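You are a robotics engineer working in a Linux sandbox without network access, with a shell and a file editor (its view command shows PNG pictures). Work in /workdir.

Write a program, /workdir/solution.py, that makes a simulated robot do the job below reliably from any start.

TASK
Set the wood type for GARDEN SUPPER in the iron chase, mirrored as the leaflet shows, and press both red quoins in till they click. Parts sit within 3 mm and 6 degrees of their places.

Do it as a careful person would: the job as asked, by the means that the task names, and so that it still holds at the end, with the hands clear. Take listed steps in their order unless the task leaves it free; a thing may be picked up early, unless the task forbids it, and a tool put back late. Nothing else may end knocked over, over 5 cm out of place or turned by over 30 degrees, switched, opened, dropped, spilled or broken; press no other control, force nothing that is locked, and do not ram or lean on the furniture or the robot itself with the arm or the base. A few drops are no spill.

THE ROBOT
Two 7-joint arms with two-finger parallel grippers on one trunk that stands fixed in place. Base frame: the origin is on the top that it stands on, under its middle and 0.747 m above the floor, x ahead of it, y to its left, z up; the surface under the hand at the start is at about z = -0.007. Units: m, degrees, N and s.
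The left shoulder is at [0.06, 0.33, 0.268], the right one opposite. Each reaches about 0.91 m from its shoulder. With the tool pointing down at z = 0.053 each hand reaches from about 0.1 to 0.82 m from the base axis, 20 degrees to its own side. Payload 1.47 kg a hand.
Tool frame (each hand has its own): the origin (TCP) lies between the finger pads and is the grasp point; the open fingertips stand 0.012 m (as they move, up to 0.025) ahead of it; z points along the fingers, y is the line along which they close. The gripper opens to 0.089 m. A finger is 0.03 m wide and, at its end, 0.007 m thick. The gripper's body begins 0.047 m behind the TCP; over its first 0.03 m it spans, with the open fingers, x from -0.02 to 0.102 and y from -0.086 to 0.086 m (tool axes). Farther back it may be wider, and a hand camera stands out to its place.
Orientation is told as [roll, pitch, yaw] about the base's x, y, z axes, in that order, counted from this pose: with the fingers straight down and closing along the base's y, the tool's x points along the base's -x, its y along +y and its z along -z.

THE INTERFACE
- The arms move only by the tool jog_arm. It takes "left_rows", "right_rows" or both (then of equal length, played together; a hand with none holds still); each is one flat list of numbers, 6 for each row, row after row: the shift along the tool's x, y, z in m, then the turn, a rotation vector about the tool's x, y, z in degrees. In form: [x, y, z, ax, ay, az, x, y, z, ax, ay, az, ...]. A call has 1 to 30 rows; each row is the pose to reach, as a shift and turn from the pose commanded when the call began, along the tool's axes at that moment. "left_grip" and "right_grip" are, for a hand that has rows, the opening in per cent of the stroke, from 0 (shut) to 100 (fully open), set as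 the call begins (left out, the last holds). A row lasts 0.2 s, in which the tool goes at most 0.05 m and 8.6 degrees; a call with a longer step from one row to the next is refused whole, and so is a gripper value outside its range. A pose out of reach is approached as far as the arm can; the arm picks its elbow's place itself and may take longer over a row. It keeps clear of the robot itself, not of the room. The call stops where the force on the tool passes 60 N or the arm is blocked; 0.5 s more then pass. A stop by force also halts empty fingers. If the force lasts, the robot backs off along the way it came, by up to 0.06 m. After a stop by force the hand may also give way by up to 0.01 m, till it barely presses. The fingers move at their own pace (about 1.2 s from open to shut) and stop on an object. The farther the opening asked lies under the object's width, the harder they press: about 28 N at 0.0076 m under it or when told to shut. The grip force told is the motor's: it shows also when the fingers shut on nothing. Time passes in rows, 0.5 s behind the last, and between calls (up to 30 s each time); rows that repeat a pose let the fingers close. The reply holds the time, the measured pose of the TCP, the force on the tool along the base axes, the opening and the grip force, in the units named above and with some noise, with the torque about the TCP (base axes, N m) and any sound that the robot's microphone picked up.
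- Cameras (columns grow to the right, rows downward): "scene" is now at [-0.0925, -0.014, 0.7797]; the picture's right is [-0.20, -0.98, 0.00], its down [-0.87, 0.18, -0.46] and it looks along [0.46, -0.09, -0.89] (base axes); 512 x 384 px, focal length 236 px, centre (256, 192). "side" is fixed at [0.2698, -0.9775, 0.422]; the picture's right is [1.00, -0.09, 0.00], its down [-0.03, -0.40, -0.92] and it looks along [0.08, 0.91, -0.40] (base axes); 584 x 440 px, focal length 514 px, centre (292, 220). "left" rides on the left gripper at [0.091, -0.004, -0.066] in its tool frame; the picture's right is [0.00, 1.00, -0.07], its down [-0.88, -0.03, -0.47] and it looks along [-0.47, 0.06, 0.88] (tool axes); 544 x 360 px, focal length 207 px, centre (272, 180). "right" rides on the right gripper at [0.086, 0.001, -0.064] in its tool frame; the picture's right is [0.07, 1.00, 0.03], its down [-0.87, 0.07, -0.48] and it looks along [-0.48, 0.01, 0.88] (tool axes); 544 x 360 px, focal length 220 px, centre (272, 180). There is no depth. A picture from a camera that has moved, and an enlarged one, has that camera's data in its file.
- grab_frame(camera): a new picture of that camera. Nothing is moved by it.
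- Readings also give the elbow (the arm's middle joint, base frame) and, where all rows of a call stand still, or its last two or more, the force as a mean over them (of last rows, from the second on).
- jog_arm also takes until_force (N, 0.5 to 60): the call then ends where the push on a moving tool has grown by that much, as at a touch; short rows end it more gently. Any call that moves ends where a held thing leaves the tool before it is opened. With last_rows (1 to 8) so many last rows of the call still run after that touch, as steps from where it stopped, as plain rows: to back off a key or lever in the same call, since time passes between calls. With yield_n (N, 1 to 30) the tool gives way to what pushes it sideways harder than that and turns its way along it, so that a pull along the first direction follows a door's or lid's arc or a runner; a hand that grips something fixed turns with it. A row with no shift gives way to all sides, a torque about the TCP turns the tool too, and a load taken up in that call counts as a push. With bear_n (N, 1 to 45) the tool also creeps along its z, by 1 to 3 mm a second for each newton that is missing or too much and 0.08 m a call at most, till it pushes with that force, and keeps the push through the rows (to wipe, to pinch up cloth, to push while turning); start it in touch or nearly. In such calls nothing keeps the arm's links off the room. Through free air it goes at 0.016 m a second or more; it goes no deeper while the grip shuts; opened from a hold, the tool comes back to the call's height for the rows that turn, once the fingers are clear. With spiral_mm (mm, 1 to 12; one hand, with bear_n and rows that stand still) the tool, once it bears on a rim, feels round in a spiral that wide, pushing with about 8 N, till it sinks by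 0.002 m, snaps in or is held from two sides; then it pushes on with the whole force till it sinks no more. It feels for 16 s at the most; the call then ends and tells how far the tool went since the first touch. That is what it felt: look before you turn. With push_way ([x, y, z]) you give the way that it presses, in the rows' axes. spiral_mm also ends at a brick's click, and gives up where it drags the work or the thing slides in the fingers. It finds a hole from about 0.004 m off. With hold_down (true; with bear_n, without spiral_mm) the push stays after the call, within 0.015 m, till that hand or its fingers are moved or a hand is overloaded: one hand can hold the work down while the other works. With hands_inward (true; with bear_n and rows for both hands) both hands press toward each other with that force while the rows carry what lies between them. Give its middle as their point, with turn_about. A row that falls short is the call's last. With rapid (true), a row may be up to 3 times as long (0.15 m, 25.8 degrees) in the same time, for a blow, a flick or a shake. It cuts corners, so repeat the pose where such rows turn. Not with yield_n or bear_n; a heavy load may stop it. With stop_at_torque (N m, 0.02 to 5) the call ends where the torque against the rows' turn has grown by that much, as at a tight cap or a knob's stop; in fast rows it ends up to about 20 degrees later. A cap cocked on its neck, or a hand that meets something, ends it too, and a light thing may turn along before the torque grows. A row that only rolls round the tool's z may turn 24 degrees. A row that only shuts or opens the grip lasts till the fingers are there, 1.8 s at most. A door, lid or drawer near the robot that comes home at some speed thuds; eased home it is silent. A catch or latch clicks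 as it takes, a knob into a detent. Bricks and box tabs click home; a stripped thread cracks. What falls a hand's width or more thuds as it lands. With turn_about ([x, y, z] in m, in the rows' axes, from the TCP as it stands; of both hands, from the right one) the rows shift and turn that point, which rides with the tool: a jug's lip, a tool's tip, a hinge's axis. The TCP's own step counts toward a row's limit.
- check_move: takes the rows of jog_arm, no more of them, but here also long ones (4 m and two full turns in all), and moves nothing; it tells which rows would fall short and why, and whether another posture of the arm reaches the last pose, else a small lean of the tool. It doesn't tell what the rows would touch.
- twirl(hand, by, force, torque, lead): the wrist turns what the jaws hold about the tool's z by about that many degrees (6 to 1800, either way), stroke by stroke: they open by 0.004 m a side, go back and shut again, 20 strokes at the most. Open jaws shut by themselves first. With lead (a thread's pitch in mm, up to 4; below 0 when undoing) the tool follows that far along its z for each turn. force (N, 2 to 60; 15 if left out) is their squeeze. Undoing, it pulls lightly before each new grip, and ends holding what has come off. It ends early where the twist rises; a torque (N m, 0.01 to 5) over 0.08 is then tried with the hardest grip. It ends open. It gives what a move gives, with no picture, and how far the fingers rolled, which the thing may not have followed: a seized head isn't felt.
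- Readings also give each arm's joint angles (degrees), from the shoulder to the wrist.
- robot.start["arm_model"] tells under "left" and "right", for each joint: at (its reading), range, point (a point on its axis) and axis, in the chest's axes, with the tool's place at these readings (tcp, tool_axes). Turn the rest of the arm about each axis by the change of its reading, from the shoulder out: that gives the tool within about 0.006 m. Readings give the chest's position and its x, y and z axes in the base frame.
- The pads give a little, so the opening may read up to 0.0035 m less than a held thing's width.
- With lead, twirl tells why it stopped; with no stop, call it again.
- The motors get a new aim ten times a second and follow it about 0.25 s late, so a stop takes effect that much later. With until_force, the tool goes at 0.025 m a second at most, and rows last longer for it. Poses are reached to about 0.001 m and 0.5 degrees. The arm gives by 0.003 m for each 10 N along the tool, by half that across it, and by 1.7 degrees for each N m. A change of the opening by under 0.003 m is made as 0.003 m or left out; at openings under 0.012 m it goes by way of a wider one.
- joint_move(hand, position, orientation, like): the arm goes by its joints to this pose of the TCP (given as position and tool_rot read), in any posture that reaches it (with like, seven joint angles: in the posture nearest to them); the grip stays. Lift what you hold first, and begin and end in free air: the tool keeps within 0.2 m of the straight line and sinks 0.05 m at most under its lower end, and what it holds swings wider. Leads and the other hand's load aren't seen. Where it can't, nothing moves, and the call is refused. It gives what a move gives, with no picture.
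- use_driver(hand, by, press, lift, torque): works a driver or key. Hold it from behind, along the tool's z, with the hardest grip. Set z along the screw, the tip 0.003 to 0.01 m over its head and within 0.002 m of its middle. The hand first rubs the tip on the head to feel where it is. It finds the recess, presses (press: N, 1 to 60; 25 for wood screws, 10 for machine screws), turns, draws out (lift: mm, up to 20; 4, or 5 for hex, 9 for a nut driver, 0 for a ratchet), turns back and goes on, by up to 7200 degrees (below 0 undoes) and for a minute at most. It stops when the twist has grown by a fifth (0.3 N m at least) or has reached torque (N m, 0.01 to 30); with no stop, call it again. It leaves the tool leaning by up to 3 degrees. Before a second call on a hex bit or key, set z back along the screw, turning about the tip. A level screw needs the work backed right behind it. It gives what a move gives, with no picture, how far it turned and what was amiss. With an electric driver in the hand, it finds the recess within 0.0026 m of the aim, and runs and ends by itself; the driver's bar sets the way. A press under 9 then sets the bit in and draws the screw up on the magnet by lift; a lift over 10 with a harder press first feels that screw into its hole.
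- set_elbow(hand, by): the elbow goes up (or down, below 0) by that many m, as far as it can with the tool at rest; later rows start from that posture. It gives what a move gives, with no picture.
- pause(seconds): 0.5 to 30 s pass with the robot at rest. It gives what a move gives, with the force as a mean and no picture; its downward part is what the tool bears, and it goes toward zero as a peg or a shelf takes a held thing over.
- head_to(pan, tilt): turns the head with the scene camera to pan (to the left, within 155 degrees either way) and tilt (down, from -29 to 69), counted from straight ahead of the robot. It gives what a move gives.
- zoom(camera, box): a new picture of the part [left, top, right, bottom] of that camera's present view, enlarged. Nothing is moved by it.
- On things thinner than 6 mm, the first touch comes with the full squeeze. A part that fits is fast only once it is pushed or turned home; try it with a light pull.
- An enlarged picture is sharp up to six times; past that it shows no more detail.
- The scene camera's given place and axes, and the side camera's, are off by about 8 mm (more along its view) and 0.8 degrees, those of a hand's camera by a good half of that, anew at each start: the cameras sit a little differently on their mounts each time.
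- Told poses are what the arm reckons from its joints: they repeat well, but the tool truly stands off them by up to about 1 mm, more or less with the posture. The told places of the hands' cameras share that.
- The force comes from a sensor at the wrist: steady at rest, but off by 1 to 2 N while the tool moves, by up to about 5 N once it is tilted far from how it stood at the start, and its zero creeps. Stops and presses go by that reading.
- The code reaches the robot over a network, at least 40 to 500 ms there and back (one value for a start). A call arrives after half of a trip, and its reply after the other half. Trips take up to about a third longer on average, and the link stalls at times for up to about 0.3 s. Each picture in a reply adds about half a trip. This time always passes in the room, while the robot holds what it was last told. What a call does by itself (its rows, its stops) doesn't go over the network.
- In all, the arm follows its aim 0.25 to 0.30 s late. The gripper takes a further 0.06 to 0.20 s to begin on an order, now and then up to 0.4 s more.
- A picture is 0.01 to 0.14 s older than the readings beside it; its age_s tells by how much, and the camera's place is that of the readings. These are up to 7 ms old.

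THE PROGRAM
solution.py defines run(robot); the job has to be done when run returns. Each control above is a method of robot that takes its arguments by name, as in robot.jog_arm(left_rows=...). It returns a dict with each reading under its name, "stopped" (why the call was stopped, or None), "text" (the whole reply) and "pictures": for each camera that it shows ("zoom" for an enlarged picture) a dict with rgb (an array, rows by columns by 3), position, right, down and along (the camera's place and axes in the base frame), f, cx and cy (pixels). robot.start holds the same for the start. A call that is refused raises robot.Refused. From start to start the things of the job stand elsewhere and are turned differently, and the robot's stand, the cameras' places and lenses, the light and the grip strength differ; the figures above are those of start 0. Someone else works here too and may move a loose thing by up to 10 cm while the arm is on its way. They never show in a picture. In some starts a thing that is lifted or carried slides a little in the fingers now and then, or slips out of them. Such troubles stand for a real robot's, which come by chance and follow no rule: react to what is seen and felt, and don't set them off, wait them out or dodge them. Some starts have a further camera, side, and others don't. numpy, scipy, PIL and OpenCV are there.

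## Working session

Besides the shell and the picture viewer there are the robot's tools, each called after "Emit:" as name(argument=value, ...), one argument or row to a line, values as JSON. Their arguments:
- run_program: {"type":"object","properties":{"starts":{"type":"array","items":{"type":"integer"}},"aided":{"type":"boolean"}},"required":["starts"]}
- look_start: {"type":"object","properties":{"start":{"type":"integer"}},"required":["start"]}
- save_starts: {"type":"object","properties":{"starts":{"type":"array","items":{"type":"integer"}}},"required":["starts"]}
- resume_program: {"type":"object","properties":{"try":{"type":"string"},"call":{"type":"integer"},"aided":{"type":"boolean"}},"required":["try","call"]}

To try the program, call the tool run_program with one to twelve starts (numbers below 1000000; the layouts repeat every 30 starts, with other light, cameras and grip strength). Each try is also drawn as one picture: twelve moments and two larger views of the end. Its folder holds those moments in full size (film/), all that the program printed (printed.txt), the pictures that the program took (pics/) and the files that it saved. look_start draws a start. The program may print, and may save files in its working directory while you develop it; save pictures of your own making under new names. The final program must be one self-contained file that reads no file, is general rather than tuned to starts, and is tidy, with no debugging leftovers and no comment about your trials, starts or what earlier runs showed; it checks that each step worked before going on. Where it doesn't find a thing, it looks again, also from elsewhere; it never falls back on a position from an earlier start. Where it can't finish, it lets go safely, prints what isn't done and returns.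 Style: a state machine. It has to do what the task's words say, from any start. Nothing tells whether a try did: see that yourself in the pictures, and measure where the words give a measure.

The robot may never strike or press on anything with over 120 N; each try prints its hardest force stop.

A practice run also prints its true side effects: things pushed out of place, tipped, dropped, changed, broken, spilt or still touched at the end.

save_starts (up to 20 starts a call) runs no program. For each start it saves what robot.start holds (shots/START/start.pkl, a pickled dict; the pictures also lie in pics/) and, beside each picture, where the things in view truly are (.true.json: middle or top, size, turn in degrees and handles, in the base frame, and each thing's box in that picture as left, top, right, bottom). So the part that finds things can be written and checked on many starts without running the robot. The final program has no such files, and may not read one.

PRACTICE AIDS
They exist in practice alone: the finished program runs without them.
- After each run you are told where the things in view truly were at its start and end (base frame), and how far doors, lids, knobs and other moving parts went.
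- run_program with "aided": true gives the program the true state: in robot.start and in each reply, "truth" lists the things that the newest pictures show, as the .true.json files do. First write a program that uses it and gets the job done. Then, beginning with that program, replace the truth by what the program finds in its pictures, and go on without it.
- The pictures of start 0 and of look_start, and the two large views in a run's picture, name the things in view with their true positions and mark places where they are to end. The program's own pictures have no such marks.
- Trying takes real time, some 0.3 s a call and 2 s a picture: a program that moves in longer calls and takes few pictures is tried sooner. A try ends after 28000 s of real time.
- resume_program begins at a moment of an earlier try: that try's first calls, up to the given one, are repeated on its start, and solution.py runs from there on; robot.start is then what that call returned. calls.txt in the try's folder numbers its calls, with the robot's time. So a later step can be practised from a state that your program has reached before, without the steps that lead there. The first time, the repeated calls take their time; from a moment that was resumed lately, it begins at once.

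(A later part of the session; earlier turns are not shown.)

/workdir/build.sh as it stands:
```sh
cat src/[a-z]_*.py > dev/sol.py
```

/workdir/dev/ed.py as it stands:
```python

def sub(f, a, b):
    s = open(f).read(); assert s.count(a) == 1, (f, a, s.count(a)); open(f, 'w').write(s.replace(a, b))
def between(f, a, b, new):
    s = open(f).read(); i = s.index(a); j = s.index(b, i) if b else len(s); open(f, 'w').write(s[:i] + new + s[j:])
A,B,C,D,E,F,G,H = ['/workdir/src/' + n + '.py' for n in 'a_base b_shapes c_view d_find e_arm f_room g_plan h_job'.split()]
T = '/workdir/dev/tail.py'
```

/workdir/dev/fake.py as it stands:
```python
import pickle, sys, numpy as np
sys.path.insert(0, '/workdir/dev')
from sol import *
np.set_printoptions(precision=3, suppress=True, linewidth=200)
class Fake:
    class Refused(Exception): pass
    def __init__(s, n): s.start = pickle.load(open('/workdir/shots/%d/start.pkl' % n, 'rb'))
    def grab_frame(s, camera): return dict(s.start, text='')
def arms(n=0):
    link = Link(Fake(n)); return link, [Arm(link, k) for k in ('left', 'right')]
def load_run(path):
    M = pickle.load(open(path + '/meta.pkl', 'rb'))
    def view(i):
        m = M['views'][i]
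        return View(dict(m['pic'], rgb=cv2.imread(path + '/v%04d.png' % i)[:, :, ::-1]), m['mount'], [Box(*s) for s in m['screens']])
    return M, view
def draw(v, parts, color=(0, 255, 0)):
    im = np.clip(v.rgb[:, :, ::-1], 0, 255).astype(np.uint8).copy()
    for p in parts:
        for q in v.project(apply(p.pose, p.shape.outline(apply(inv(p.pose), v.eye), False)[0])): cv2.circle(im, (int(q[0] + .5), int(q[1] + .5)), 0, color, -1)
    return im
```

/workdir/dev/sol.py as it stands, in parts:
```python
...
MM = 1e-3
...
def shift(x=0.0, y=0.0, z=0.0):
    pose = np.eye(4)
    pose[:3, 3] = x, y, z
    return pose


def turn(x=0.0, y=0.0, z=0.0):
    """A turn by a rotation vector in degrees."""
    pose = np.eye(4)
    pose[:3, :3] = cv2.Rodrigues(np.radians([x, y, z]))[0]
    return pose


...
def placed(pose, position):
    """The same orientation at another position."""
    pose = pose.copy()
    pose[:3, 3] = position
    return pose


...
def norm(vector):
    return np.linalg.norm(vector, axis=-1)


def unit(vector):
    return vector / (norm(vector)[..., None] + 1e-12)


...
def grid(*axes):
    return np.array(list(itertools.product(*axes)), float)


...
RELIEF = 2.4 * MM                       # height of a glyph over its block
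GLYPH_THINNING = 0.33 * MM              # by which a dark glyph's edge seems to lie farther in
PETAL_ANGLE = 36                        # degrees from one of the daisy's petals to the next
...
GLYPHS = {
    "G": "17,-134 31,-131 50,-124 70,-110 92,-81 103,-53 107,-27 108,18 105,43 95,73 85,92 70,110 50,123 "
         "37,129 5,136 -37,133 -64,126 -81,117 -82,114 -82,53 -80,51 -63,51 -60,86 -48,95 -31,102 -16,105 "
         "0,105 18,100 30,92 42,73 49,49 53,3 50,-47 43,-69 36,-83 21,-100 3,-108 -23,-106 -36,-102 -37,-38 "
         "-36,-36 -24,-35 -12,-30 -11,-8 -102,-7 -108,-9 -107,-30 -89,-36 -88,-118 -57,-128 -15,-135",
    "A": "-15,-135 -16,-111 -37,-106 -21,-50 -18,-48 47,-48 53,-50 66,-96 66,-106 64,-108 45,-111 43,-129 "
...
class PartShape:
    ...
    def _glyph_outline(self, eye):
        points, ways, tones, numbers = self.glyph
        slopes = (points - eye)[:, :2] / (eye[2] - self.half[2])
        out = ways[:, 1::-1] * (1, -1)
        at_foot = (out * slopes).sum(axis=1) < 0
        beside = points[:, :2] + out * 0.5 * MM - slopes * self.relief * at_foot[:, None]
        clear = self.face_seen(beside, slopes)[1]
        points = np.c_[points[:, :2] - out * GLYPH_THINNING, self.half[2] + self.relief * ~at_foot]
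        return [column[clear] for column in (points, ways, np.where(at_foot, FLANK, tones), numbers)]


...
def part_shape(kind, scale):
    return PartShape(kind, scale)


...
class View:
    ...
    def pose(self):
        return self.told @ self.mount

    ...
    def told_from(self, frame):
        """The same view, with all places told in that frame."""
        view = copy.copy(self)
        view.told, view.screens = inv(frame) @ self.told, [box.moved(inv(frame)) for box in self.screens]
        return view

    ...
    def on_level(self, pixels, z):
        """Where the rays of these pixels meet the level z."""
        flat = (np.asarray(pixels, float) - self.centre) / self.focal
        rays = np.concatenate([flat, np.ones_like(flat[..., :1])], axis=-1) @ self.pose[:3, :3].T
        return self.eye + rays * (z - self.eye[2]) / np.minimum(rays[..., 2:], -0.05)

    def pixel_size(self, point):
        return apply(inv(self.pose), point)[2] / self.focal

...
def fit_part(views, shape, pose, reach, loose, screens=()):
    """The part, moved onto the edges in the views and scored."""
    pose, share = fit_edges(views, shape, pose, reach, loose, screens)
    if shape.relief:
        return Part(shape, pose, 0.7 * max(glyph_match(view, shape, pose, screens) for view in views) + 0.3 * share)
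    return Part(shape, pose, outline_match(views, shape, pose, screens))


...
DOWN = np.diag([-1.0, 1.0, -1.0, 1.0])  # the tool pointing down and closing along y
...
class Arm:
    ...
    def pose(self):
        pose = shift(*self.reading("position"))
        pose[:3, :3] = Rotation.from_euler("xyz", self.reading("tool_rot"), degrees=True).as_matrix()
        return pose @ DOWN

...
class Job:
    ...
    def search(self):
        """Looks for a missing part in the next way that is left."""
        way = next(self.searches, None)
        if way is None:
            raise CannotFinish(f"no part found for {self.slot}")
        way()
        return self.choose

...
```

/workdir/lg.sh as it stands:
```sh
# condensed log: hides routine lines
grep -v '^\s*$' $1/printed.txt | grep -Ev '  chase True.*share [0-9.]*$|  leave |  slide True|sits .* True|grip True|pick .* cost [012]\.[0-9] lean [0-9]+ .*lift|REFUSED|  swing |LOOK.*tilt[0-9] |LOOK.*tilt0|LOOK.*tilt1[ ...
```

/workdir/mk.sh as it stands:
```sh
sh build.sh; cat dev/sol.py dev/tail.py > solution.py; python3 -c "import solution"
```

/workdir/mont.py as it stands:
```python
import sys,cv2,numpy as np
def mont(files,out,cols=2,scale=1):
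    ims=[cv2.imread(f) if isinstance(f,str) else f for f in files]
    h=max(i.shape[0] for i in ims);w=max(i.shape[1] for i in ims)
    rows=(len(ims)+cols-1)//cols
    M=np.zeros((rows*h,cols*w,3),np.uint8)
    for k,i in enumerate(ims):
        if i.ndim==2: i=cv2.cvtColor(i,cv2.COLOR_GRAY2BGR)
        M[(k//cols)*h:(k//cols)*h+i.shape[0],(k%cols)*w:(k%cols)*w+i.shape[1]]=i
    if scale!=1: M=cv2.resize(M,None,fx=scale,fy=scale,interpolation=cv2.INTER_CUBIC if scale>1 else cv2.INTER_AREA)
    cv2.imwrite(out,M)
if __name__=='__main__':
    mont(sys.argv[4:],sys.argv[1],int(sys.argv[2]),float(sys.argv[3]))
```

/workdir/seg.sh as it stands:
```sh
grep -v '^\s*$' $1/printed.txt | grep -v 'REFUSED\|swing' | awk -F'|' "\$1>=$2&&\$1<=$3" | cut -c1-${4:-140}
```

```bash
cd /workdir && python3 mont.py q.png 3 1 runs/025_start21/v0109.png runs/025_start21/v0132.png runs/025_start21/v0065.png && python3 - <<'E'
import sys; sys.path.insert(0,'dev')
from fake import *
M,view=load_run('runs/025_start21')
for i in sorted(M['views'])[30:50]:
    v=view(i); print(i,v.size,round(v.focal),v.eye, round(v.pixel_size(v.on_level(v.size/2,0.02))*1e3,2))
E
```

```text
48 [512 384] 1265 [-0.092 -0.006  0.788] 0.74
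49 [512 384] 1364 [-0.092 -0.006  0.788] 0.69
50 [512 384] 1364 [-0.092 -0.006  0.788] 0.69
51 [512 384] 1281 [-0.092 -0.006  0.788] 0.73
52 [512 384] 1180 [-0.092 -0.006  0.788] 0.79
54 [544 360] 465 [ 0.394 -0.299  0.183] 0.35
56 [544 360] 446 [ 0.282 -0.26   0.182] 0.33
65 [544 360] 584 [0.367 0.105 0.144] 0.29
66 [544 360] 356 [0.367 0.105 0.144] 0.46
73 [544 360] 746 [0.369 0.112 0.155] 0.22
75 [544 360] 505 [ 0.353 -0.108  0.18 ] 0.32
77 [544 360] 474 [ 0.361 -0.227  0.181] 0.34
87 [544 360] 607 [0.367 0.08  0.144] 0.28
88 [544 360] 326 [0.367 0.081 0.144] 0.47
95 [544 360] 784 [0.367 0.083 0.158] 0.21
98 [544 360] 462 [0.27  0.171 0.176] 0.33
100 [544 360] 432 [0.227 0.063 0.172] 0.35
109 [544 360] 579 [ 0.368 -0.119  0.135] 0.29
120 [544 360] 399 [ 0.1   -0.03   0.177] 0.36
122 [544 360] 394 [ 0.213 -0.035  0.176] 0.37
```

View /workdir/q.png

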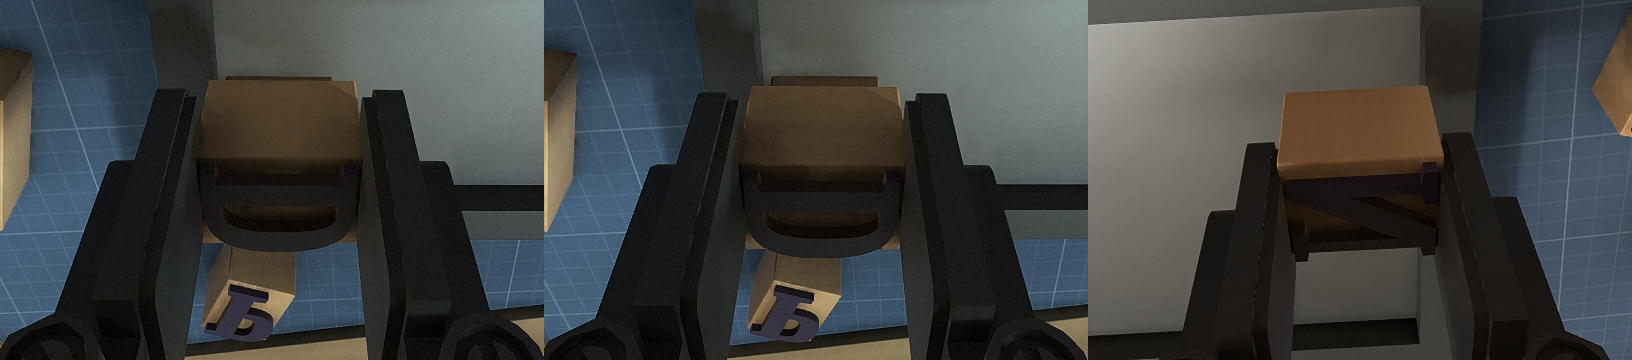

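```bash
cd /workdir && python3 - <<'E'
import sys; sys.path.insert(0,'dev')
from ed import *
sub(B,"# by which a dark glyph's edge seems to lie farther in","# by which a dark glyph's edge seems to lie farther in, from above")
sub(B,"""        points = np.c_[points[:, :2] - out * GLYPH_THINNING, self.half[2] + self.relief * ~at_foot]
""","""        thinning = np.interp(unit(eye)[2], (0.8, 0.9), (0, GLYPH_THINNING))
        points = np.c_[points[:, :2] - out * thinning, self.half[2] + self.relief * ~at_foot]
""")
E
sh build.sh
cat > dev/grun.py <<'E'
import re,glob,sys; sys.path.insert(0,'/workdir/dev')
from fake import *
from multiprocessing import Pool
def cases(pat):
    out=[]
    for d in sorted(glob.glob('/workdir/runs/'+pat)):
        kind=None; k=0
        for l in open(d+'/printed.txt'):
            m=re.search(r'LOOK .*-> (\S+) ',l)
            if m: kind=m[1]
            m=re.search(r'^(\d+).*grip (\w+) score (\S+) (\d+) \[(.*?)\] \[(.*?)\] tip (\S+) at (\S+)',l)
            if m and kind in GLYPHS and k<12:
                k+=1; dl=np.array(m[5].split(),float); out.append(dict(d=d,n=int(m[1]),kind=kind,dl=dl,tip=float(m[7])+abs(float(m[6].split()[1]))*.26,at=float(m[8])))
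    return out
def work(c):
    M,view=load_run(c['d']); v=view(c['n']); a,b=v.screens[:2]; sh=part_shape(c['kind'],M['scale'])
    tool=placed(a.pose,(a.pose[:3,3]+b.pose[:3,3])/2)@shift(z=0.1-a.half[2]); tipl=2*a.half[2]-0.1-MM
    v=v.told_from(tool); best=None
    for yaw in (0,180):
        meant=shift((c['at']-c['dl'][0])*MM,0,tipl+(c['tip']-c['dl'][2])*MM-sh.half[2])@DOWN@turn(z=yaw)
        f=fit_part([v],sh,meant,3*MM,(4,1,3,1,6,1))
        if not best or f.score>best[0].score: best=f,meant
    meant=best[1]; fits=[]
    for x, z, pitch in sorted(grid((0, -4, 4, -8, 8), (0, -3, 3), (0, -8, 8)), key=norm):
        guess = shift(x * MM, 0, z * MM + 0.02) @ turn(y=pitch) @ shift(z=-0.02) @ meant
        fits.append(fit_part([v], sh, guess, 3 * MM, (4, 1, 3, 1, 6, 1)))
        if fits[-1].score > 0.78: break
    seen = max(fits, key=lambda fit: fit.score - 0.012 * norm((fit.pose - meant)[:3, 3]) / MM)
    return [seen.score,len(fits),*(seen.pose-meant)[:3,3]*1e3]
if __name__=='__main__':
    C=cases(sys.argv[1]); R=np.array(Pool(2).map(work,C))
    for d in sorted({c['d'] for c in C}):
        r=R[[c['d']==d for c in C]]; print(d[-11:],len(r),np.median(r,axis=0),r[:,0].min().round(2),abs(r[:,2:]).max(axis=0))
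E
time python3 dev/grun.py '025*'
```

```text
025_start14 12 [ 0.798  1.     0.429 -0.039 -0.564] 0.67 [1.494 0.441 2.   ]
025_start21 12 [ 0.69  45.     0.328 -0.367 -0.193] 0.65 [0.997 0.619 1.756]
025_start22 12 [ 0.782  1.     0.291 -0.255 -0.15 ] 0.68 [1.164 0.815 1.485]
025_start23 12 [ 0.785  2.     0.215  0.051 -0.137] 0.66 [1.541 0.678 5.451]
025_start24 12 [ 0.818  1.    -0.409  0.003 -0.274] 0.66 [1.743 0.439 2.137]
025_start26 12 [ 0.773 23.    -0.16   0.24  -0.224] 0.61 [1.206 0.391 1.283]
025_start33 12 [0.796 1.    0.276 0.353 0.183] 0.59 [1.254 0.776 3.723]
025_start37 12 [ 0.809  1.     0.175 -0.063 -0.454] 0.65 [1.371 0.3   1.103]
025_start40 12 [ 0.748 45.     0.442 -0.124  0.341] 0.61 [1.976 0.411 3.59 ]
025_start41 12 [0.791 1.5   0.146 0.033 0.184] 0.73 [1.341 0.477 1.471]
025_start48 12 [ 0.757 24.     0.004  0.166  0.234] 0.62 [1.841 0.361 3.756]
025_start49 12 [ 0.788  1.    -0.187  0.076  0.068] 0.75 [0.954 0.351 2.23 ]
real	0m46.013s
user	1m21.240s
sys	0m0.308s
```

```bash
cd /workdir && sh mk.sh && echo ok
```

```text
ok
```

Emit:
run_program(
  starts=[14,49,37,21,55,58,59,43],
  aided=true,
)

```text
start 14: the program ran to its end; ended at 1181 s after 671 calls; force stops 0; side effects: none; picture: runs/031_start14/film.png
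truly, at the start (base frame, m): iron chase middle [0.326, -0.019, 0.006], turned -81.0 degrees; letter g block middle [0.136, 0.067, 0.008], turned -34.0 degrees; letter a block middle [0.438, 0.319, 0.014], turned 27.0 degrees; letter r block middle [0.353, 0.333, 0.014], turned 53.0 degrees; letter d block middle [0.403, 0.361, 0.014], turned -32.0 degrees; letter e block middle [0.344, 0.286, 0.014], turned -8.0 degrees; letter n block middle [0.482, 0.334, 0.014], turned -99.0 degrees; spacing strip middle [0.378, -0.222, 0.009], turned 97.0 degrees; leaf block middle [0.182, 0.232, 0.014], turned -72.0 degrees; daisy block middle [0.3, -0.364, 0.014], turned -152.0 degrees; leaf block middle [0.465, 0.117, 0.008], turned 101.0 degrees; spacing strip middle [0.187, -0.06, 0.003], turned -85.0 degrees; letter s block middle [0.502, -0.268, 0.014], turned -161.0 degrees; letter u block middle [0.415, -0.18, 0.014], turned -8.0 degrees; letter p block middle [0.237, 0.326, 0.014], turned 59.0 degrees; letter p block middle [0.087, 0.005, 0.008], turned -37.0 degrees
truly, at the end (base frame, m): iron chase middle [0.328, -0.019, 0.006], turned -82.0 degrees; letter g block middle [0.387, -0.064, 0.016], turned -82.0 degrees; letter a block middle [0.384, -0.041, 0.016], turned -82.0 degrees; letter r block middle [0.381, -0.019, 0.016], turned -82.0 degrees; letter d block middle [0.377, 0.002, 0.016], turned -82.0 degrees; letter e block middle [0.302, 0.013, 0.016], turned -81.0 degrees; letter n block middle [0.371, 0.043, 0.016], turned -82.0 degrees; spacing strip middle [0.286, -0.024, 0.011], turned -81.0 degrees; leaf block middle [0.337, 0.024, 0.016], turned -81.0 degrees; daisy block middle [0.343, -0.016, 0.016], turned 98.0 degrees; leaf block middle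 [0.349, -0.055, 0.016], turned -82.0 degrees; spacing strip middle [0.327, -0.018, 0.011], turned 99.0 degrees; letter s block middle [0.315, -0.077, 0.016], turned -82.0 degrees; letter u block middle [0.312, -0.053, 0.016], turned -81.0 degrees; letter p block middle [0.308, -0.03, 0.016], turned -81.0 degrees; letter p block middle [0.305, -0.008, 0.016], turned -81.0 degrees

start 49: the program ran to its end; ended at 1748 s after 947 calls; force stops 0; side effects: none; picture: runs/031_start49/film.png
truly, at the start (base frame, m): iron chase middle [0.302, 0.013, 0.008], turned -88.0 degrees; letter g block middle [0.493, 0.088, 0.01], turned -86.0 degrees; letter a block middle [0.099, -0.051, 0.01], turned -19.0 degrees; letter r block middle [0.327, 0.391, 0.016], turned 151.0 degrees; letter d block middle [0.358, 0.212, 0.016], turned -43.0 degrees; letter e block middle [0.384, 0.251, 0.016], turned -94.0 degrees; letter n block middle [0.288, 0.203, 0.016], turned -61.0 degrees; spacing strip middle [0.311, -0.232, 0.01], turned -120.0 degrees; leaf block middle [0.424, 0.103, 0.01], turned -63.0 degrees; daisy block middle [0.229, -0.252, 0.016], turned 151.0 degrees; leaf block middle [0.054, 0.15, 0.01], turned 87.0 degrees; spacing strip middle [0.127, -0.222, 0.008], turned 172.0 degrees; letter s block middle [0.489, 0.361, 0.016], turned -94.0 degrees; letter u block middle [0.145, 0.061, 0.01], turned -100.0 degrees; letter p block middle [0.427, -0.36, 0.016], turned -34.0 degrees; letter p block middle [0.272, 0.387, 0.016], turned 152.0 degrees
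truly, at the end (base frame, m): iron chase middle [0.303, 0.013, 0.008], turned -88.0 degrees; letter g block middle [0.364, -0.045, 0.019], turned -88.0 degrees; letter a block middle [0.363, -0.019, 0.019], turned -88.0 degrees; letter r block middle [0.278, 0.074, 0.019], turned -88.0 degrees; letter d block middle [0.361, 0.03, 0.019], turned -88.0 degrees; letter e block middle [0.36, 0.053, 0.019], turned -88.0 degrees; letter n block middle [0.359, 0.076, 0.019], turned -88.0 degrees; spacing strip middle [0.303, 0.013, 0.014], turned 92.0 degrees; leaf block middle [0.319, 0.059, 0.019], turned -88.0 degrees; daisy block middle [0.321, 0.014, 0.019], turned 92.0 degrees; leaf block middle [0.323, -0.03, 0.019], turned 92.0 degrees; spacing strip middle [0.339, 0.015, 0.014], turned -88.0 degrees; letter s block middle [0.283, -0.05, 0.019], turned -88.0 degrees; letter u block middle [0.282, -0.023, 0.019], turned -88.0 degrees; letter p block middle [0.281, 0.003, 0.019], turned -88.0 degrees; letter p block middle [0.28, 0.028, 0.019], turned -88.0 degrees

start 37: the program ran to its end; ended at 1177 s after 665 calls; force stops 0; side effects: none; picture: runs/031_start37/film.png
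truly, at the start (base frame, m): iron chase middle [0.342, -0.039, 0.001], turned -77.0 degrees; letter g block middle [0.414, -0.258, 0.01], turned -105.0 degrees; letter a block middle [0.441, 0.225, 0.01], turned -103.0 degrees; letter r block middle [0.459, 0.016, 0.003], turned -19.0 degrees; letter d block middle [0.055, 0.173, 0.003], turned 54.0 degrees; letter e block middle [0.392, 0.245, 0.01], turned 95.0 degrees; letter n block middle [0.117, 0.04, 0.003], turned -132.0 degrees; spacing strip middle [0.364, -0.317, 0.004], turned 172.0 degrees; leaf block middle [0.119, -0.023, 0.003], turned -89.0 degrees; daisy block middle [0.461, -0.303, 0.01], turned 129.0 degrees; leaf block middle [0.494, -0.062, 0.003], turned -47.0 degrees; spacing strip middle [0.338, -0.494, 0.001], turned -136.0 degrees; letter s block middle [0.39, 0.16, 0.01], turned 117.0 degrees; letter u block middle [0.402, -0.193, 0.003], turned 92.0 degrees; letter p block middle [0.154, -0.121, 0.003], turned 169.0 degrees; letter p block middle [0.32, 0.118, 0.01], turned -116.0 degrees
truly, at the end (base frame, m): iron chase middle [0.342, -0.039, 0.001], turned -77.0 degrees; letter g block middle [0.41, -0.083, 0.013], turned -77.0 degrees; letter a block middle [0.405, -0.059, 0.013], turned -77.0 degrees; letter r block middle [0.308, 0.014, 0.013], turned -77.0 degrees; letter d block middle [0.394, -0.012, 0.013], turned -77.0 degrees; letter e block middle [0.389, 0.009, 0.013], turned -77.0 degrees; letter n block middle [0.384, 0.031, 0.013], turned -77.0 degrees; spacing strip middle [0.299, -0.049, 0.007], turned -77.0 degrees; leaf block middle [0.349, 0.007, 0.013], turned 103.0 degrees; daisy block middle [0.359, -0.035, 0.013], turned -77.0 degrees; leaf block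 middle [0.369, -0.077, 0.013], turned 103.0 degrees; spacing strip middle [0.376, -0.032, 0.007], turned 103.0 degrees; letter s block middle [0.334, -0.103, 0.013], turned -77.0 degrees; letter u block middle [0.329, -0.078, 0.013], turned -77.0 degrees; letter p block middle [0.317, -0.029, 0.013], turned -77.0 degrees; letter p block middle [0.323, -0.053, 0.013], turned -77.0 degrees

start 21: the program ran to its end; ended at 1208 s after 681 calls; force stops 0; side effects: none; picture: runs/031_start21/film.png
truly, at the start (base frame, m): iron chase middle [0.317, -0.04, 0.008], turned -89.0 degrees; letter g block middle [0.309, -0.351, 0.016], turned -166.0 degrees; letter a block middle [0.201, 0.202, 0.016], turned 28.0 degrees; letter r block middle [0.103, 0.022, 0.01], turned -3.0 degrees; letter d block middle [0.246, 0.124, 0.016], turned -22.0 degrees; letter e block middle [0.359, -0.168, 0.01], turned 3.0 degrees; letter n block middle [0.335, -0.279, 0.016], turned 70.0 degrees; spacing strip middle [0.388, -0.303, 0.01], turned -79.0 degrees; leaf block middle [0.459, 0.013, 0.01], turned 77.0 degrees; daisy block middle [0.347, 0.213, 0.016], turned -157.0 degrees; leaf block middle [0.249, 0.214, 0.016], turned 103.0 degrees; spacing strip middle [0.512, -0.199, 0.01], turned 92.0 degrees; letter s block middle [0.186, 0.272, 0.016], turned -14.0 degrees; letter u block middle [0.503, 0.148, 0.01], turned 110.0 degrees; letter p block middle [0.356, 0.286, 0.016], turned -151.0 degrees; letter p block middle [0.381, 0.084, 0.01], turned -21.0 degrees
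truly, at the end (base frame, m): iron chase middle [0.322, -0.034, 0.008], turned -90.0 degrees; letter g block middle [0.379, -0.092, 0.019], turned -90.0 degrees; letter a block middle [0.378, -0.067, 0.019], turned -90.0 degrees; letter r block middle [0.3, 0.026, 0.019], turned -90.0 degrees; letter d block middle [0.378, -0.019, 0.019], turned -90.0 degrees; letter e block middle [0.378, 0.003, 0.019], turned -90.0 degrees; letter n block middle [0.378, 0.025, 0.019], turned -90.0 degrees; spacing strip middle [0.356, -0.034, 0.014], turned 90.0 degrees; leaf block middle [0.339, -0.076, 0.019], turned 90.0 degrees; daisy block middle [0.339, -0.033, 0.019], turned 90.0 degrees; leaf block middle [0.339, 0.01, 0.019], turned -90.0 degrees; spacing strip middle [0.322, -0.034, 0.014], turned -90.0 degrees; letter s block middle [0.3, -0.094, 0.019], turned -90.0 degrees; letter u block middle [0.3, -0.068, 0.019], turned -90.0 degrees; letter p block middle [0.3, -0.018, 0.019], turned -90.0 degrees; letter p block middle [0.3, -0.043, 0.019], turned -90.0 degrees

start 55: the program ran to its end; ended at 1338 s after 698 calls; force stops 0; side effects: none; picture: runs/031_start55/film.png
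truly, at the start (base frame, m): iron chase middle [0.295, -0.136, 0.003], turned -97.0 degrees; letter g block middle [0.477, -0.043, 0.012], turned -38.0 degrees; letter a block middle [0.445, -0.251, 0.005], turned -168.0 degrees; letter r block middle [0.238, 0.056, 0.012], turned 180.0 degrees; letter d block middle [0.518, -0.003, 0.012], turned 27.0 degrees; letter e block middle [0.502, -0.242, 0.005], turned -125.0 degrees; letter n block middle [0.085, -0.161, 0.005], turned 172.0 degrees; spacing strip middle [0.351, -0.417, 0.006], turned 82.0 degrees; leaf block middle [0.175, -0.543, 0.012], turned 125.0 degrees; daisy block middle [0.409, 0.071, 0.012], turned 113.0 degrees; leaf block middle [0.42, 0.151, 0.012], turned 98.0 degrees; spacing strip middle [0.342, -0.274, 0.0], turned 173.0 degrees; letter s block middle [0.417, -0.469, 0.012], turned 50.0 degrees; letter u block middle [0.287, -0.388, 0.012], turned -15.0 degrees; letter p block middle [0.537, 0.15, 0.012], turned 175.0 degrees; letter p block middle [0.244, 0.155, 0.012], turned -142.0 degrees
truly, at the end (base frame, m): iron chase middle [0.296, -0.136, 0.003], turned -97.0 degrees; letter g block middle [0.344, -0.198, 0.014], turned -97.0 degrees; letter a block middle [0.347, -0.174, 0.014], turned -97.0 degrees; letter r block middle [0.349, -0.151, 0.014], turned -97.0 degrees; letter d block middle [0.352, -0.128, 0.014], turned -97.0 degrees; letter e block middle [0.279, -0.096, 0.014], turned -97.0 degrees; letter n block middle [0.357, -0.085, 0.014], turned -97.0 degrees; spacing strip middle [0.329, -0.14, 0.009], turned -97.0 degrees; leaf block middle [0.307, -0.179, 0.014], turned 83.0 degrees; daisy block middle [0.312, -0.137, 0.014], turned 83.0 degrees; leaf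 block middle [0.317, -0.095, 0.014], turned -97.0 degrees; spacing strip middle [0.296, -0.136, 0.009], turned -97.0 degrees; letter s block middle [0.267, -0.192, 0.014], turned -97.0 degrees; letter u block middle [0.27, -0.166, 0.014], turned -97.0 degrees; letter p block middle [0.273, -0.142, 0.014], turned -97.0 degrees; letter p block middle [0.276, -0.118, 0.014], turned -97.0 degrees

start 58: the program ran to its end; ended at 1429 s after 822 calls; force stops 0; side effects: none; picture: runs/031_start58/film.png
truly, at the start (base frame, m): iron chase middle [0.321, -0.006, 0.005], turned -91.0 degrees; letter g block middle [0.381, 0.297, 0.014], turned 130.0 degrees; letter a block middle [0.195, -0.147, 0.008], turned -21.0 degrees; letter r block middle [0.149, 0.093, 0.008], turned -97.0 degrees; letter d block middle [0.084, 0.222, 0.008], turned -108.0 degrees; letter e block middle [0.255, -0.397, 0.014], turned -113.0 degrees; letter n block middle [0.458, -0.049, 0.008], turned -53.0 degrees; spacing strip middle [0.381, -0.265, 0.008], turned -173.0 degrees; leaf block middle [0.465, -0.116, 0.008], turned 70.0 degrees; daisy block middle [0.289, 0.131, 0.008], turned 96.0 degrees; leaf block middle [0.495, 0.074, 0.008], turned 139.0 degrees; spacing strip middle [0.309, -0.432, 0.006], turned -158.0 degrees; letter s block middle [0.246, 0.308, 0.014], turned 26.0 degrees; letter u block middle [0.146, 0.03, 0.008], turned -119.0 degrees; letter p block middle [0.528, -0.105, 0.008], turned -178.0 degrees; letter p block middle [0.361, 0.246, 0.014], turned 115.0 degrees
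truly, at the end (base frame, m): iron chase middle [0.321, -0.006, 0.005], turned -91.0 degrees; letter g block middle [0.378, -0.066, 0.017], turned -91.0 degrees; letter a block middle [0.379, -0.041, 0.017], turned -91.0 degrees; letter r block middle [0.3, 0.056, 0.017], turned -91.0 degrees; letter d block middle [0.38, 0.008, 0.017], turned -91.0 degrees; letter e block middle [0.3, 0.034, 0.017], turned -91.0 degrees; letter n block middle [0.381, 0.054, 0.017], turned -91.0 degrees; spacing strip middle [0.276, -0.004, 0.011], turned 89.0 degrees; leaf block middle [0.34, 0.039, 0.017], turned -91.0 degrees; daisy block middle [0.339, -0.005, 0.017], turned 89.0 degrees; leaf block middle [0.338, -0.049, 0.017], turned 89.0 degrees; spacing strip middle [0.322, -0.006, 0.011], turned 89.0 degrees; letter s block middle [0.298, -0.066, 0.017], turned -91.0 degrees; letter u block middle [0.298, -0.04, 0.017], turned -91.0 degrees; letter p block middle [0.299, 0.011, 0.017], turned -91.0 degrees; letter p block middle [0.299, -0.014, 0.017], turned -91.0 degrees

start 59: the program ran to its end; ended at 1494 s after 758 calls; force stops 0; side effects: none; picture: runs/031_start59/film.png
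truly, at the start (base frame, m): iron chase middle [0.328, -0.159, 0.002], turned -73.0 degrees; letter g block middle [0.489, 0.042, 0.011], turned -121.0 degrees; letter a block middle [0.217, -0.484, 0.007], turned 21.0 degrees; letter r block middle [0.161, 0.139, 0.011], turned 10.0 degrees; letter d block middle [0.359, 0.096, 0.011], turned -113.0 degrees; letter e block middle [0.417, -0.596, 0.004], turned -22.0 degrees; letter n block middle [0.336, 0.132, 0.011], turned 139.0 degrees; spacing strip middle [0.393, -0.394, 0.005], turned 66.0 degrees; leaf block middle [0.245, -0.416, 0.011], turned -100.0 degrees; daisy block middle [0.186, -0.272, 0.004], turned -14.0 degrees; leaf block middle [0.156, -0.016, 0.009], turned 7.0 degrees; spacing strip middle [0.45, -0.049, 0.003], turned -128.0 degrees; letter s block middle [0.158, 0.189, 0.011], turned -126.0 degrees; letter u block middle [0.486, -0.244, 0.004], turned 30.0 degrees; letter p block middle [0.448, -0.48, 0.011], turned -92.0 degrees; letter p block middle [0.218, 0.073, 0.011], turned 104.0 degrees
truly, at the end (base frame, m): iron chase middle [0.328, -0.159, 0.002], turned -72.0 degrees; letter g block middle [0.394, -0.194, 0.013], turned -72.0 degrees; letter a block middle [0.387, -0.172, 0.013], turned -72.0 degrees; letter r block middle [0.38, -0.151, 0.013], turned -72.0 degrees; letter d block middle [0.374, -0.13, 0.013], turned -72.0 degrees; letter e block middle [0.298, -0.131, 0.013], turned -72.0 degrees; letter n block middle [0.361, -0.091, 0.013], turned -72.0 degrees; spacing strip middle [0.358, -0.149, 0.007], turned -72.0 degrees; leaf block middle [0.355, -0.192, 0.013], turned -73.0 degrees; daisy block middle [0.343, -0.153, 0.013], turned 108.0 degrees; leaf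 block middle [0.331, -0.116, 0.013], turned -73.0 degrees; spacing strip middle [0.328, -0.159, 0.007], turned 107.0 degrees; letter s block middle [0.325, -0.217, 0.013], turned -73.0 degrees; letter u block middle [0.318, -0.195, 0.013], turned -72.0 degrees; letter p block middle [0.304, -0.151, 0.013], turned -73.0 degrees; letter p block middle [0.311, -0.173, 0.013], turned -73.0 degrees

start 43: the program ran to its end; ended at 1414 s after 760 calls; force stops 0; side effects: none; picture: runs/031_start43/film.png
truly, at the start (base frame, m): iron chase middle [0.323, 0.002, 0.003], turned -83.0 degrees; letter g block middle [0.489, 0.029, 0.005], turned 159.0 degrees; letter a block middle [0.389, 0.144, 0.009], turned -74.0 degrees; letter r block middle [0.221, 0.247, 0.012], turned -61.0 degrees; letter d block middle [0.468, -0.082, 0.005], turned 109.0 degrees; letter e block middle [0.169, -0.305, 0.005], turned -100.0 degrees; letter n block middle [0.375, 0.25, 0.012], turned 66.0 degrees; spacing strip middle [0.36, -0.211, 0.006], turned 88.0 degrees; leaf block middle [0.47, 0.144, 0.01], turned 109.0 degrees; daisy block middle [0.1, -0.241, 0.005], turned -30.0 degrees; leaf block middle [0.232, 0.148, 0.005], turned 68.0 degrees; spacing strip middle [0.431, -0.273, 0.006], turned -131.0 degrees; letter s block middle [0.496, -0.168, 0.012], turned -36.0 degrees; letter u block middle [0.369, 0.411, 0.012], turned 65.0 degrees; letter p block middle [0.378, 0.344, 0.012], turned 149.0 degrees; letter p block middle [0.163, 0.246, 0.005], turned -17.0 degrees
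truly, at the end (base frame, m): iron chase middle [0.324, 0.003, 0.003], turned -83.0 degrees; letter g block middle [0.386, -0.047, 0.014], turned -83.0 degrees; letter a block middle [0.383, -0.023, 0.014], turned -83.0 degrees; letter r block middle [0.295, 0.058, 0.014], turned -83.0 degrees; letter d block middle [0.377, 0.023, 0.014], turned -83.0 degrees; letter e block middle [0.298, 0.037, 0.014], turned -83.0 degrees; letter n block middle [0.372, 0.066, 0.014], turned -83.0 degrees; spacing strip middle [0.358, 0.006, 0.009], turned -83.0 degrees; leaf block middle [0.346, -0.037, 0.014], turned 97.0 degrees; daisy block middle [0.341, 0.005, 0.014], turned 97.0 degrees; leaf block middle [0.335, 0.047, 0.014], turned -83.0 degrees; spacing strip middle [0.324, 0.002, 0.009], turned 97.0 degrees; letter s block middle [0.31, -0.059, 0.014], turned -83.0 degrees; letter u block middle [0.307, -0.034, 0.014], turned -83.0 degrees; letter p block middle [0.301, 0.015, 0.014], turned -83.0 degrees; letter p block middle [0.304, -0.009, 0.014], turned -83.0 degrees
```

```bash
cd /workdir; for d in runs/031*; do echo "== $d"; sh lg.sh $d | head -50; done
```

```text
== runs/031_start14
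71|144   chase True [326.  -18.3   5. ] -81.61 share 0.81 HIGH 0.99
238|464   pick left cost 1.1 lean 30 open 7.0 w 18.8/18.7 -> aside 1
344|659   chase True [325.2 -19.5   4.3] -81.55 share 0.81 HIGH 0.99
409|766   chase True [325.6 -18.6   4.8] -81.56 share 0.80 HIGH 0.97
Done: the type is set and both quoins have clicked.
real 1424 cpu 167 set 20
== runs/031_start21
465|833   pick right cost 3.0 lean 0 open 7.0 w 30.1/30.2 -> lift
533|952   chase True [316.6 -38.7   7.9] -89.13 share 0.43 HIGH 0.99
565|1016   pick right cost 1.4 lean 30 open 7.0 w 17.9/18.4 -> aside 1
625|1134   chase True [318.8 -37.4   7.7] -89.77 share 0.78 HIGH 1.00
Done: the type is set and both quoins have clicked.
real 1431 cpu 166 set 20
== runs/031_start37
108|231   pick left cost 1.4 lean 30 open 7.0 w 23.7/23.7 -> aside 1
335|620 LOOK strip 4.1 -> strip 0.83 [ 522 -246    4] yaw78 tilt2
480|881   chase True [341.7 -39.8   1. ] -77.09 share 0.80 HIGH 1.00
Done: the type is set and both quoins have clicked.
real 1380 cpu 155 set 20
== runs/031_start43
140|267   chase True [323.6   2.    2.3] -82.50 share 0.79 HIGH 1.00
271|512   pick right cost 1.7 lean 30 open 7.0 w 29.5/29.7 -> aside 1
405|754   pick right cost 1.5 lean 30 open 7.0 w 19.6/19.8 -> aside 1
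467|864   pick left cost 1.3 lean 30 open 7.0 w 29.5/29.7 -> aside 1
496|915   chase True [323.8   2.3   2.8] -82.43 share 0.81 HIGH 1.00
524|967   chase True [323.6   2.4   2.6] -82.39 share 0.80 HIGH 0.98
591|1078 LOOK strip 6.1 -> strip 0.94 [ 317 -394    6] yaw138 tilt7
607|1107   chase True [323.9   3.1   2.9] -82.35 share 0.82 HIGH 0.94
634|1147 LOOK quoin 7.1 -> None
640|1163 LOOK quoin 7.1 -> None
754|1405   chase True [324.3   3.2   2.8] -82.78 share 0.69 HIGH 0.99
Done: the type is set and both quoins have clicked.
real 1704 cpu 268 set 20
== runs/031_start49
87|174   pick left cost 2.4 lean 0 open 2.5 w 88.8/31.4 -> inspect
99|192   pick left cost 2.3 lean 0 open 4.5 w 88.8/31.4 -> inspect
114|216   pick right cost 3.0 lean 0 open 4.5 w 88.4/31.4 -> inspect
132|254   pick right cost 2.9 lean 0 open 4.5 w 88.8/31.4 -> inspect
144|282   pick left cost 0.9 lean 0 open 4.5 w 20.7/20.9 -> aside 1
278|535   pick right cost 1.4 lean 42 open 7.0 w 14.8/14.6 -> aside 1
343|656   lower False [ 3.5 -3.5  1.2] [ 4.  -3.  12.8] [ 0.5 -0.   0.5]
343|656   BACK_OUT
436|842   NOGO right [ 53.5 150.   86.6] [   1.9  -23.2   -1.7  149.9   -0.8   53.3 -158.7] [  42.3   21.1   50.   124.3  -23
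436|842   pick right cost 2.1 lean 0 open 7.0 w 88.8/20.9 -> plan
438|848   NOGO right [ 52.9 140.   86.6] [ 28.5 -20.1   2.7 153.    1.4  47.3   2.7] [ 90.9  12.1   0.  127.4  -0.   40.5   4
438|848   pick right cost 3.1 lean 0 open 7.0 w 88.8/20.9 -> plan
446|866   pick left cost 1.5 lean 15 open 7.0 w 20.7/20.9 -> aside 1
535|1032   STOP joint_move stopped (left hand): the held thing left the tool
535|1032   NOGO left [271.8  64.   81.5] [ -8.4 -24.6  -0.5 166.4  -0.4  38.1 -28.4] [ 51.5  -9.2   0.  154.5   0.   34.7 143
599|1168   pick right cost 1.1 lean 30 open 7.0 w 21.1/20.9 -> aside 1
674|1299   chase True [301.7  12.8   7.3] -87.56 share 0.77 HIGH 0.98
773|1474   STOP joint_move stopped (right hand): the held thing left the tool
773|1474   NOGO right [250.9   6.7  74.4] [ 45.    4.6 -10.2 139.1   2.3  36.6 102.5] [ 60.5   0.3   0.  145.4  -0.   34.2 -3
781|1491 LOOK strip 6.1 -> strip 0.99 [ 418 -103    7] yaw93 tilt3
820|1566 LOOK strip 6.1 -> strip 0.94 [ 418 -103    7] yaw93 tilt3
858|1639 LOOK quoin 7.1 -> quoin 0.65 [ 277 -414   11] yaw128 tilt13
934|1737   chase True [302.9  12.8   6.9] -87.75 share 0.73 HIGH 0.99
Done: the type is set and both quoins have clicked.
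real 1941 cpu 239 set 20
== runs/031_start55
35|62   NOGO right [ 207.8 -153.5  146.3] [ 38.7 -23.7   0.1 161.1   0.4  42.5 -44.5] None
67|176   pick right cost 1.2 lean 15 open 7.0 w 24.0/24.1 -> aside 1
268|549   pick left cost 1.0 lean 0 open 7.0 w 88.8/19.7 -> inspect
272|554 LOOK leaf 3.1 -> None
692|1321   chase True [ 295.9 -135.9    3. ] -96.73 share 0.81 HIGH 0.96
Done: the type is set and both quoins have clicked.
real 1527 cpu 173 set 20
== runs/031_start58
87|192   pick left cost 1.4 lean 30 open 7.0 w 30.8/31.0 -> aside 1
126|258   pick left cost 2.0 lean 45 open 7.0 w 88.8/24.3 -> plan
131|269   NOGO left [ 72.2 186.7  76.1] [  0.1 -23.   -0.1 149.9  -0.1  53.1  -8.1] [ 94.7 -23.6   0.  167.3  -7.1  65.8  -8.
131|269   pick left cost 2.1 lean 30 open 7.0 w 88.8/31.0 -> plan
134|274   pick left cost 2.4 lean 30 open 7.0 w 88.8/24.3 -> plan
140|285   pick right cost 2.5 lean 30 open 7.0 w 88.3/24.3 -> plan
147|302   pick right cost 2.5 lean 45 open 7.0 w 23.9/24.3 -> aside 1
266|506   STOP jog_arm stopped in row 4 (right hand): the held thing left the tool
331|621   lower False [ 3.5 -3.5  1.2] [ 2.7 -3.2 13.2] [-0.1 -0.   0.8]
331|621   BACK_OUT
669|1204   chase True [321.3  -5.4   5.5] -91.16 share 0.72 HIGH 0.99
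724|1302   pick right cost 1.1 lean 30 open 7.0 w 51.5/51.6 -> aside 1
745|1333   STOP joint_move stopped (right hand): the held thing left the tool
745|1333   NOGO right [252.8 -43.5  77.8] [  9.8  -3.2  -1.1 147.5  -0.2  35.7  35.5] [  56.    -7.5    0.   153.5   -0.    3
802|1409   chase True [321.2  -4.9   5.2] -91.37 share 0.80 HIGH 0.98
Done: the type is set and both quoins have clicked.
real 1694 cpu 229 set 20
== runs/031_start59
22|39   NOGO left [ 247.7 -222.3  149.7] [   2.   -23.    -1.8  149.8   -1.    53.2 -165.3] [  52.1   62.1   50.    45.7  -37
152|337 LOOK A 1.5 -> A 0.92 [ 217 -484    6] yaw21 tilt22 err[-0.3 -0.1  0.4] y0 T22
155|346   pick right cost 1.8 lean 22 open 7.0 w 88.8/27.9 -> plan
159|354   pick right cost 1.8 lean 22 open 7.0 w 88.8/27.9 -> plan
163|362   pick right cost 4.8 lean 22 open 7.0 w 88.8/27.9 -> plan
167|371   pick right cost 4.8 lean 22 open 7.0 w 88.8/27.9 -> plan
173|384   pick right cost 1.1 lean 26 open 7.0 w 23.2/23.2 -> aside 1
287|595   chase True [ 327.4 -159.2    2.4] -72.55 share 0.80 HIGH 1.00
303|630   pick right cost 1.4 lean 30 open 7.0 w 18.4/18.6 -> aside 1
519|1071   pick left cost 1.2 lean 30 open 7.0 w 20.8/20.6 -> aside 1
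638|1289   pick right cost 1.4 lean 30 open 7.0 w 16.8/17.0 -> aside 1
Done: the type is set and both quoins have clicked.
real 1677 cpu 177 set 20
```

View /workdir/runs/031_start49/film.png

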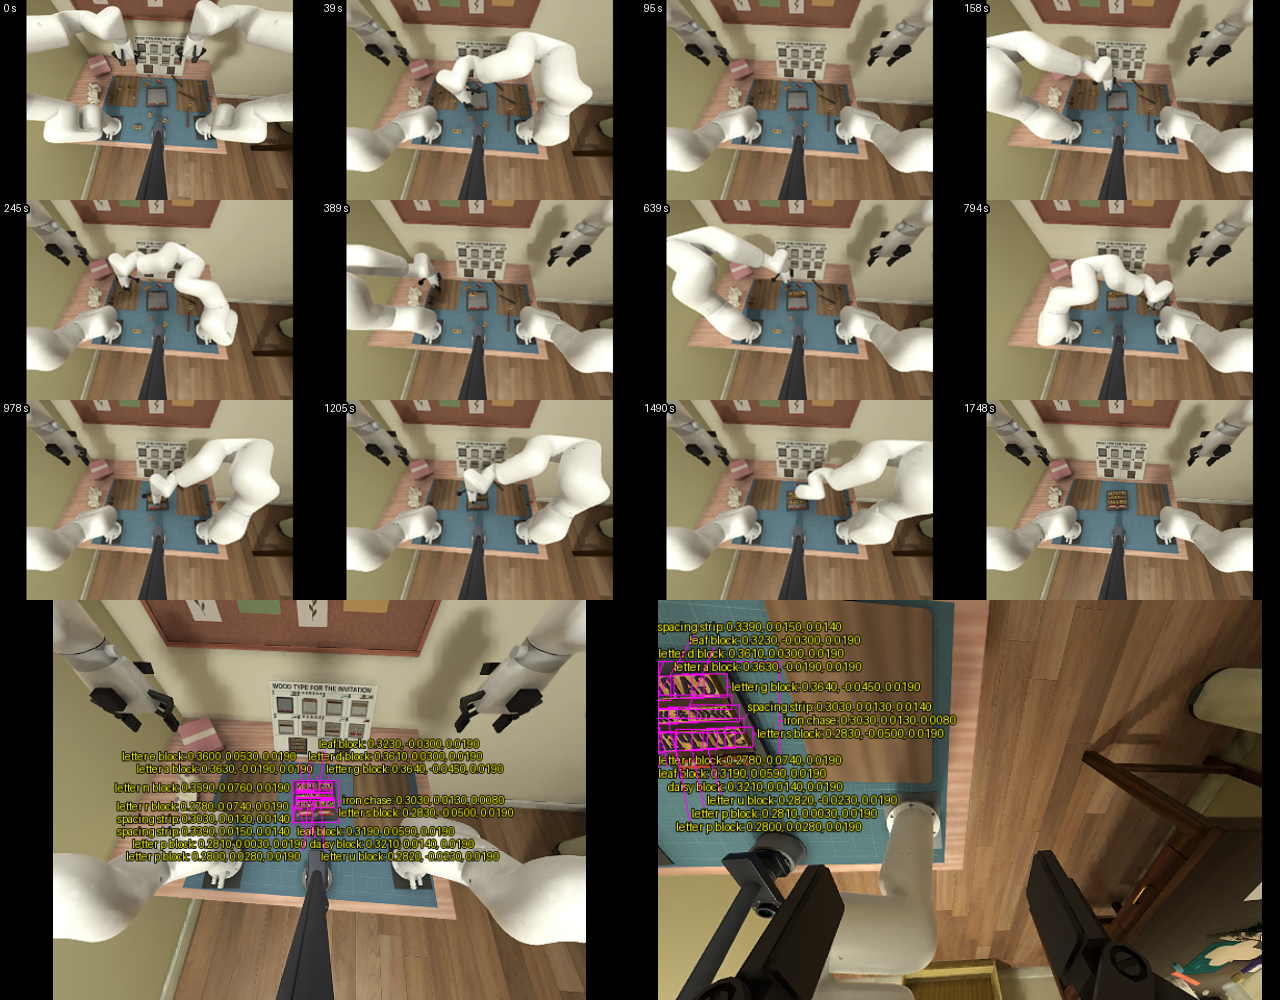

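```bash
cd /workdir && sh seg.sh runs/031_start49 76 160 150; echo; sh seg.sh runs/031_start49 318 375 150; echo; sh seg.sh runs/031_start58 305 365 150
```

```text
79|162 LOOK E (row 1, place 2) -> E 0.91 [384 251  14] yaw-94 tilt0 err[-0.1 -0.2 -0.3] y-0 T0
87|174   pick left cost 2.4 lean 0 open 2.5 w 88.8/31.4 -> inspect
91|177 LOOK E (row 1, place 2) -> E 0.89 [384 251  14] yaw-94 tilt0 err[-0.1 -0.2 -0.3] y-0 T0
99|192   pick left cost 2.3 lean 0 open 4.5 w 88.8/31.4 -> inspect
103|196 LOOK E (row 1, place 2) -> E 0.91 [384 251  15] yaw-94 tilt0 err[ 0.4 -0.4 -0.1] y-0 T0
114|216   pick right cost 3.0 lean 0 open 4.5 w 88.4/31.4 -> inspect
121|228 LOOK E (row 1, place 2) -> E 0.91 [384 251  14] yaw-94 tilt0 err[-0.  -0.2 -0.3] y-0 T0
132|254   pick right cost 2.9 lean 0 open 4.5 w 88.8/31.4 -> inspect
139|268 LOOK E (row 1, place 2) -> E 0.91 [384 251  15] yaw-94 tilt0 err[-0.  -0.3  0.2] y-0 T0
144|282   pick left cost 0.9 lean 0 open 4.5 w 20.7/20.9 -> aside 1
145|283   PUT_ASIDE
157|302 LOOK E (row 1, place 2) -> E 0.93 [441 272  15] yaw-90 tilt0 err[ 0.2 -0.6 -0. ] y-0 T0

320|618   push True [-32.9   7. ][-0.1  0.1] [-8.2  6.9][-0.4 -0.5] [-4.4  6.7][-2.2 -0.2]* 3.0
326|625   chase True [301.7  12.9   7.3] -87.67 share 0.99
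326|625   sits strip True 0.48 [ 0.1 -0.3  0.7] [-0.   0.8  2. ]
331|633 LOOK leaf (row 3, place 1) -> leaf 0.91 [423 103   8] yaw117 tilt0 err[-0.9 -0.4 -0.7] y0 T0
336|646   pick left cost 1.0 lean 0 open 7.0 w 20.7/20.9 -> lift
341|651   grip True score 0.74 45 [-0.1 -0.2 -1.1] [-0.6 -0.2 -0.3] tip 12.5 at 3 1 err[-0.5 -0.4  0.3] y-0 T0
342|651   chase True [301.5  12.6   7.5] -87.64 share 0.99
343|656   lower False [ 3.5 -3.5  1.2] [ 4.  -3.  12.8] [ 0.5 -0.   0.5]
343|656   BACK_OUT
344|657   PUT_ASIDE
356|680 LOOK leaf (row 3, place 1) -> leaf 0.91 [160 -27   9] yaw90 tilt0 err[-0.7 -0.1  0.1] y0 T0
356|680   CHECK_FORME
361|688   chase True [302.   12.2   7.6] -87.64 share 1.00
361|688   sits N True 0.86 [-0.3  0.2 -0.2] [-0.9  1.1  0.3]
361|688   sits E True 0.87 [-0.1  0.6 -0.4] [ 0.6 -1.2 -0.4]
361|688   sits D True 0.90 [-0.5  0.3 -0.2] [-0.1 -0.6  0. ]
361|688   sits R True 0.90 [-0.8  0.4 -0.7] [-0.1 -0.8 -0.5]
361|688   sits A True 0.90 [-1.6  0.2 -0.6] [-0.7  1.4  0.1]
361|688   sits G True 0.89 [-1.3  0.2 -0.3] [-0.5 -1.2 -0.2]
372|716   push True [-100.3   10.7][ 0.1 -0.6]* [-7.8 11.1][ 0.1 -0.2] [-6.9 11.6][-0.  -0.5]* 1.5

309|588   push True [-33.3   6.8][-0.   0.1] [-8.6  7.4][-0.4 -0.2] [-4.4  6.6][-2.  -0.3]* 2.8
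315|594   chase True [321.2  -5.3   5.5] -91.13 share 0.98
315|594   sits strip True 0.57 [-0.6 -1.7 -0.7] [ 0.   0.2 -0. ]
319|597 LOOK leaf (row 3, place 1) -> leaf 0.89 [ 466 -115    7] yaw-110 tilt0 err[ 0.6  0.8 -0.2] y0 T0
324|610   pick right cost 0.9 lean 0 open 7.0 w 20.5/20.6 -> lift
329|617   grip True score 0.75 45 [ 0.8  0.2 -1. ] [-0.1  0.3 -0.1] tip 12.8 at 1 0 err[0.  1.4 1.6] y0 T0
330|617   chase True [321.2  -5.3   5.2] -91.16 share 0.97
331|621   lower False [ 3.5 -3.5  1.2] [ 2.7 -3.2 13.2] [-0.1 -0.   0.8]
331|621   BACK_OUT
332|623   PUT_ASIDE
344|642 LOOK leaf (row 3, place 1) -> leaf 0.90 [ 400 -145    7] yaw-0 tilt0 err[0.6 0.  0.2] y-0 T0
344|642   CHECK_FORME
349|647   chase True [321.3  -5.1   5.3] -91.20 share 0.85
349|647   sits N True 0.84 [-0.5  0.1 -0. ] [-0.9  1.7  0.5]
349|647   sits E True 0.85 [-0.2  0.5 -0.1] [ 0.5 -0.8 -0.2]
349|647   sits D True 0.86 [-0.6  0.3 -0.2] [-0.3  0.1  0.7]
349|647   sits R True 0.84 [-0.7  0.2 -0.3] [-0.9 -0.9 -0.4]
349|647   sits A True 0.87 [-1.6  0.2 -0.3] [-0.8  1.7  0.3]
349|647   sits G True 0.86 [-1.1  0.2  0.1] [-1.  -0.2 -0.2]
359|672   push True [-111.8   10.6][-0.4  0.2] [-8.3 10.8][-0.4 -0.2] [-7.4 11.5][-0.7  0.8]* 2.8
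365|678   chase True [321.2  -5.2   5.4] -91.16 share 0.99
365|678   sits strip True 0.99 [-0.6  0.5 -0.1] [-0.  0.  0.]
```

```bash
cd /workdir && ls runs/031_start49/v03[1-4]*.png runs/031_start58/v03[0-3]*.png | xargs -n1 basename | tr '\n' ' '; python3 mont.py q.png 3 1 runs/031_start49/v0323.png runs/031_start49/v0326.png runs/031_start49/v0342.png runs/031_start58/v0312.png runs/031_start58/v0315.png runs/031_start58/v0330.png
```

```text
v0312.png v0323.png v0325.png v0326.png v0329.png v0331.png v0341.png v0342.png v0301.png v0312.png v0314.png v0315.png v0317.png v0319.png v0329.png v0330.png 
```

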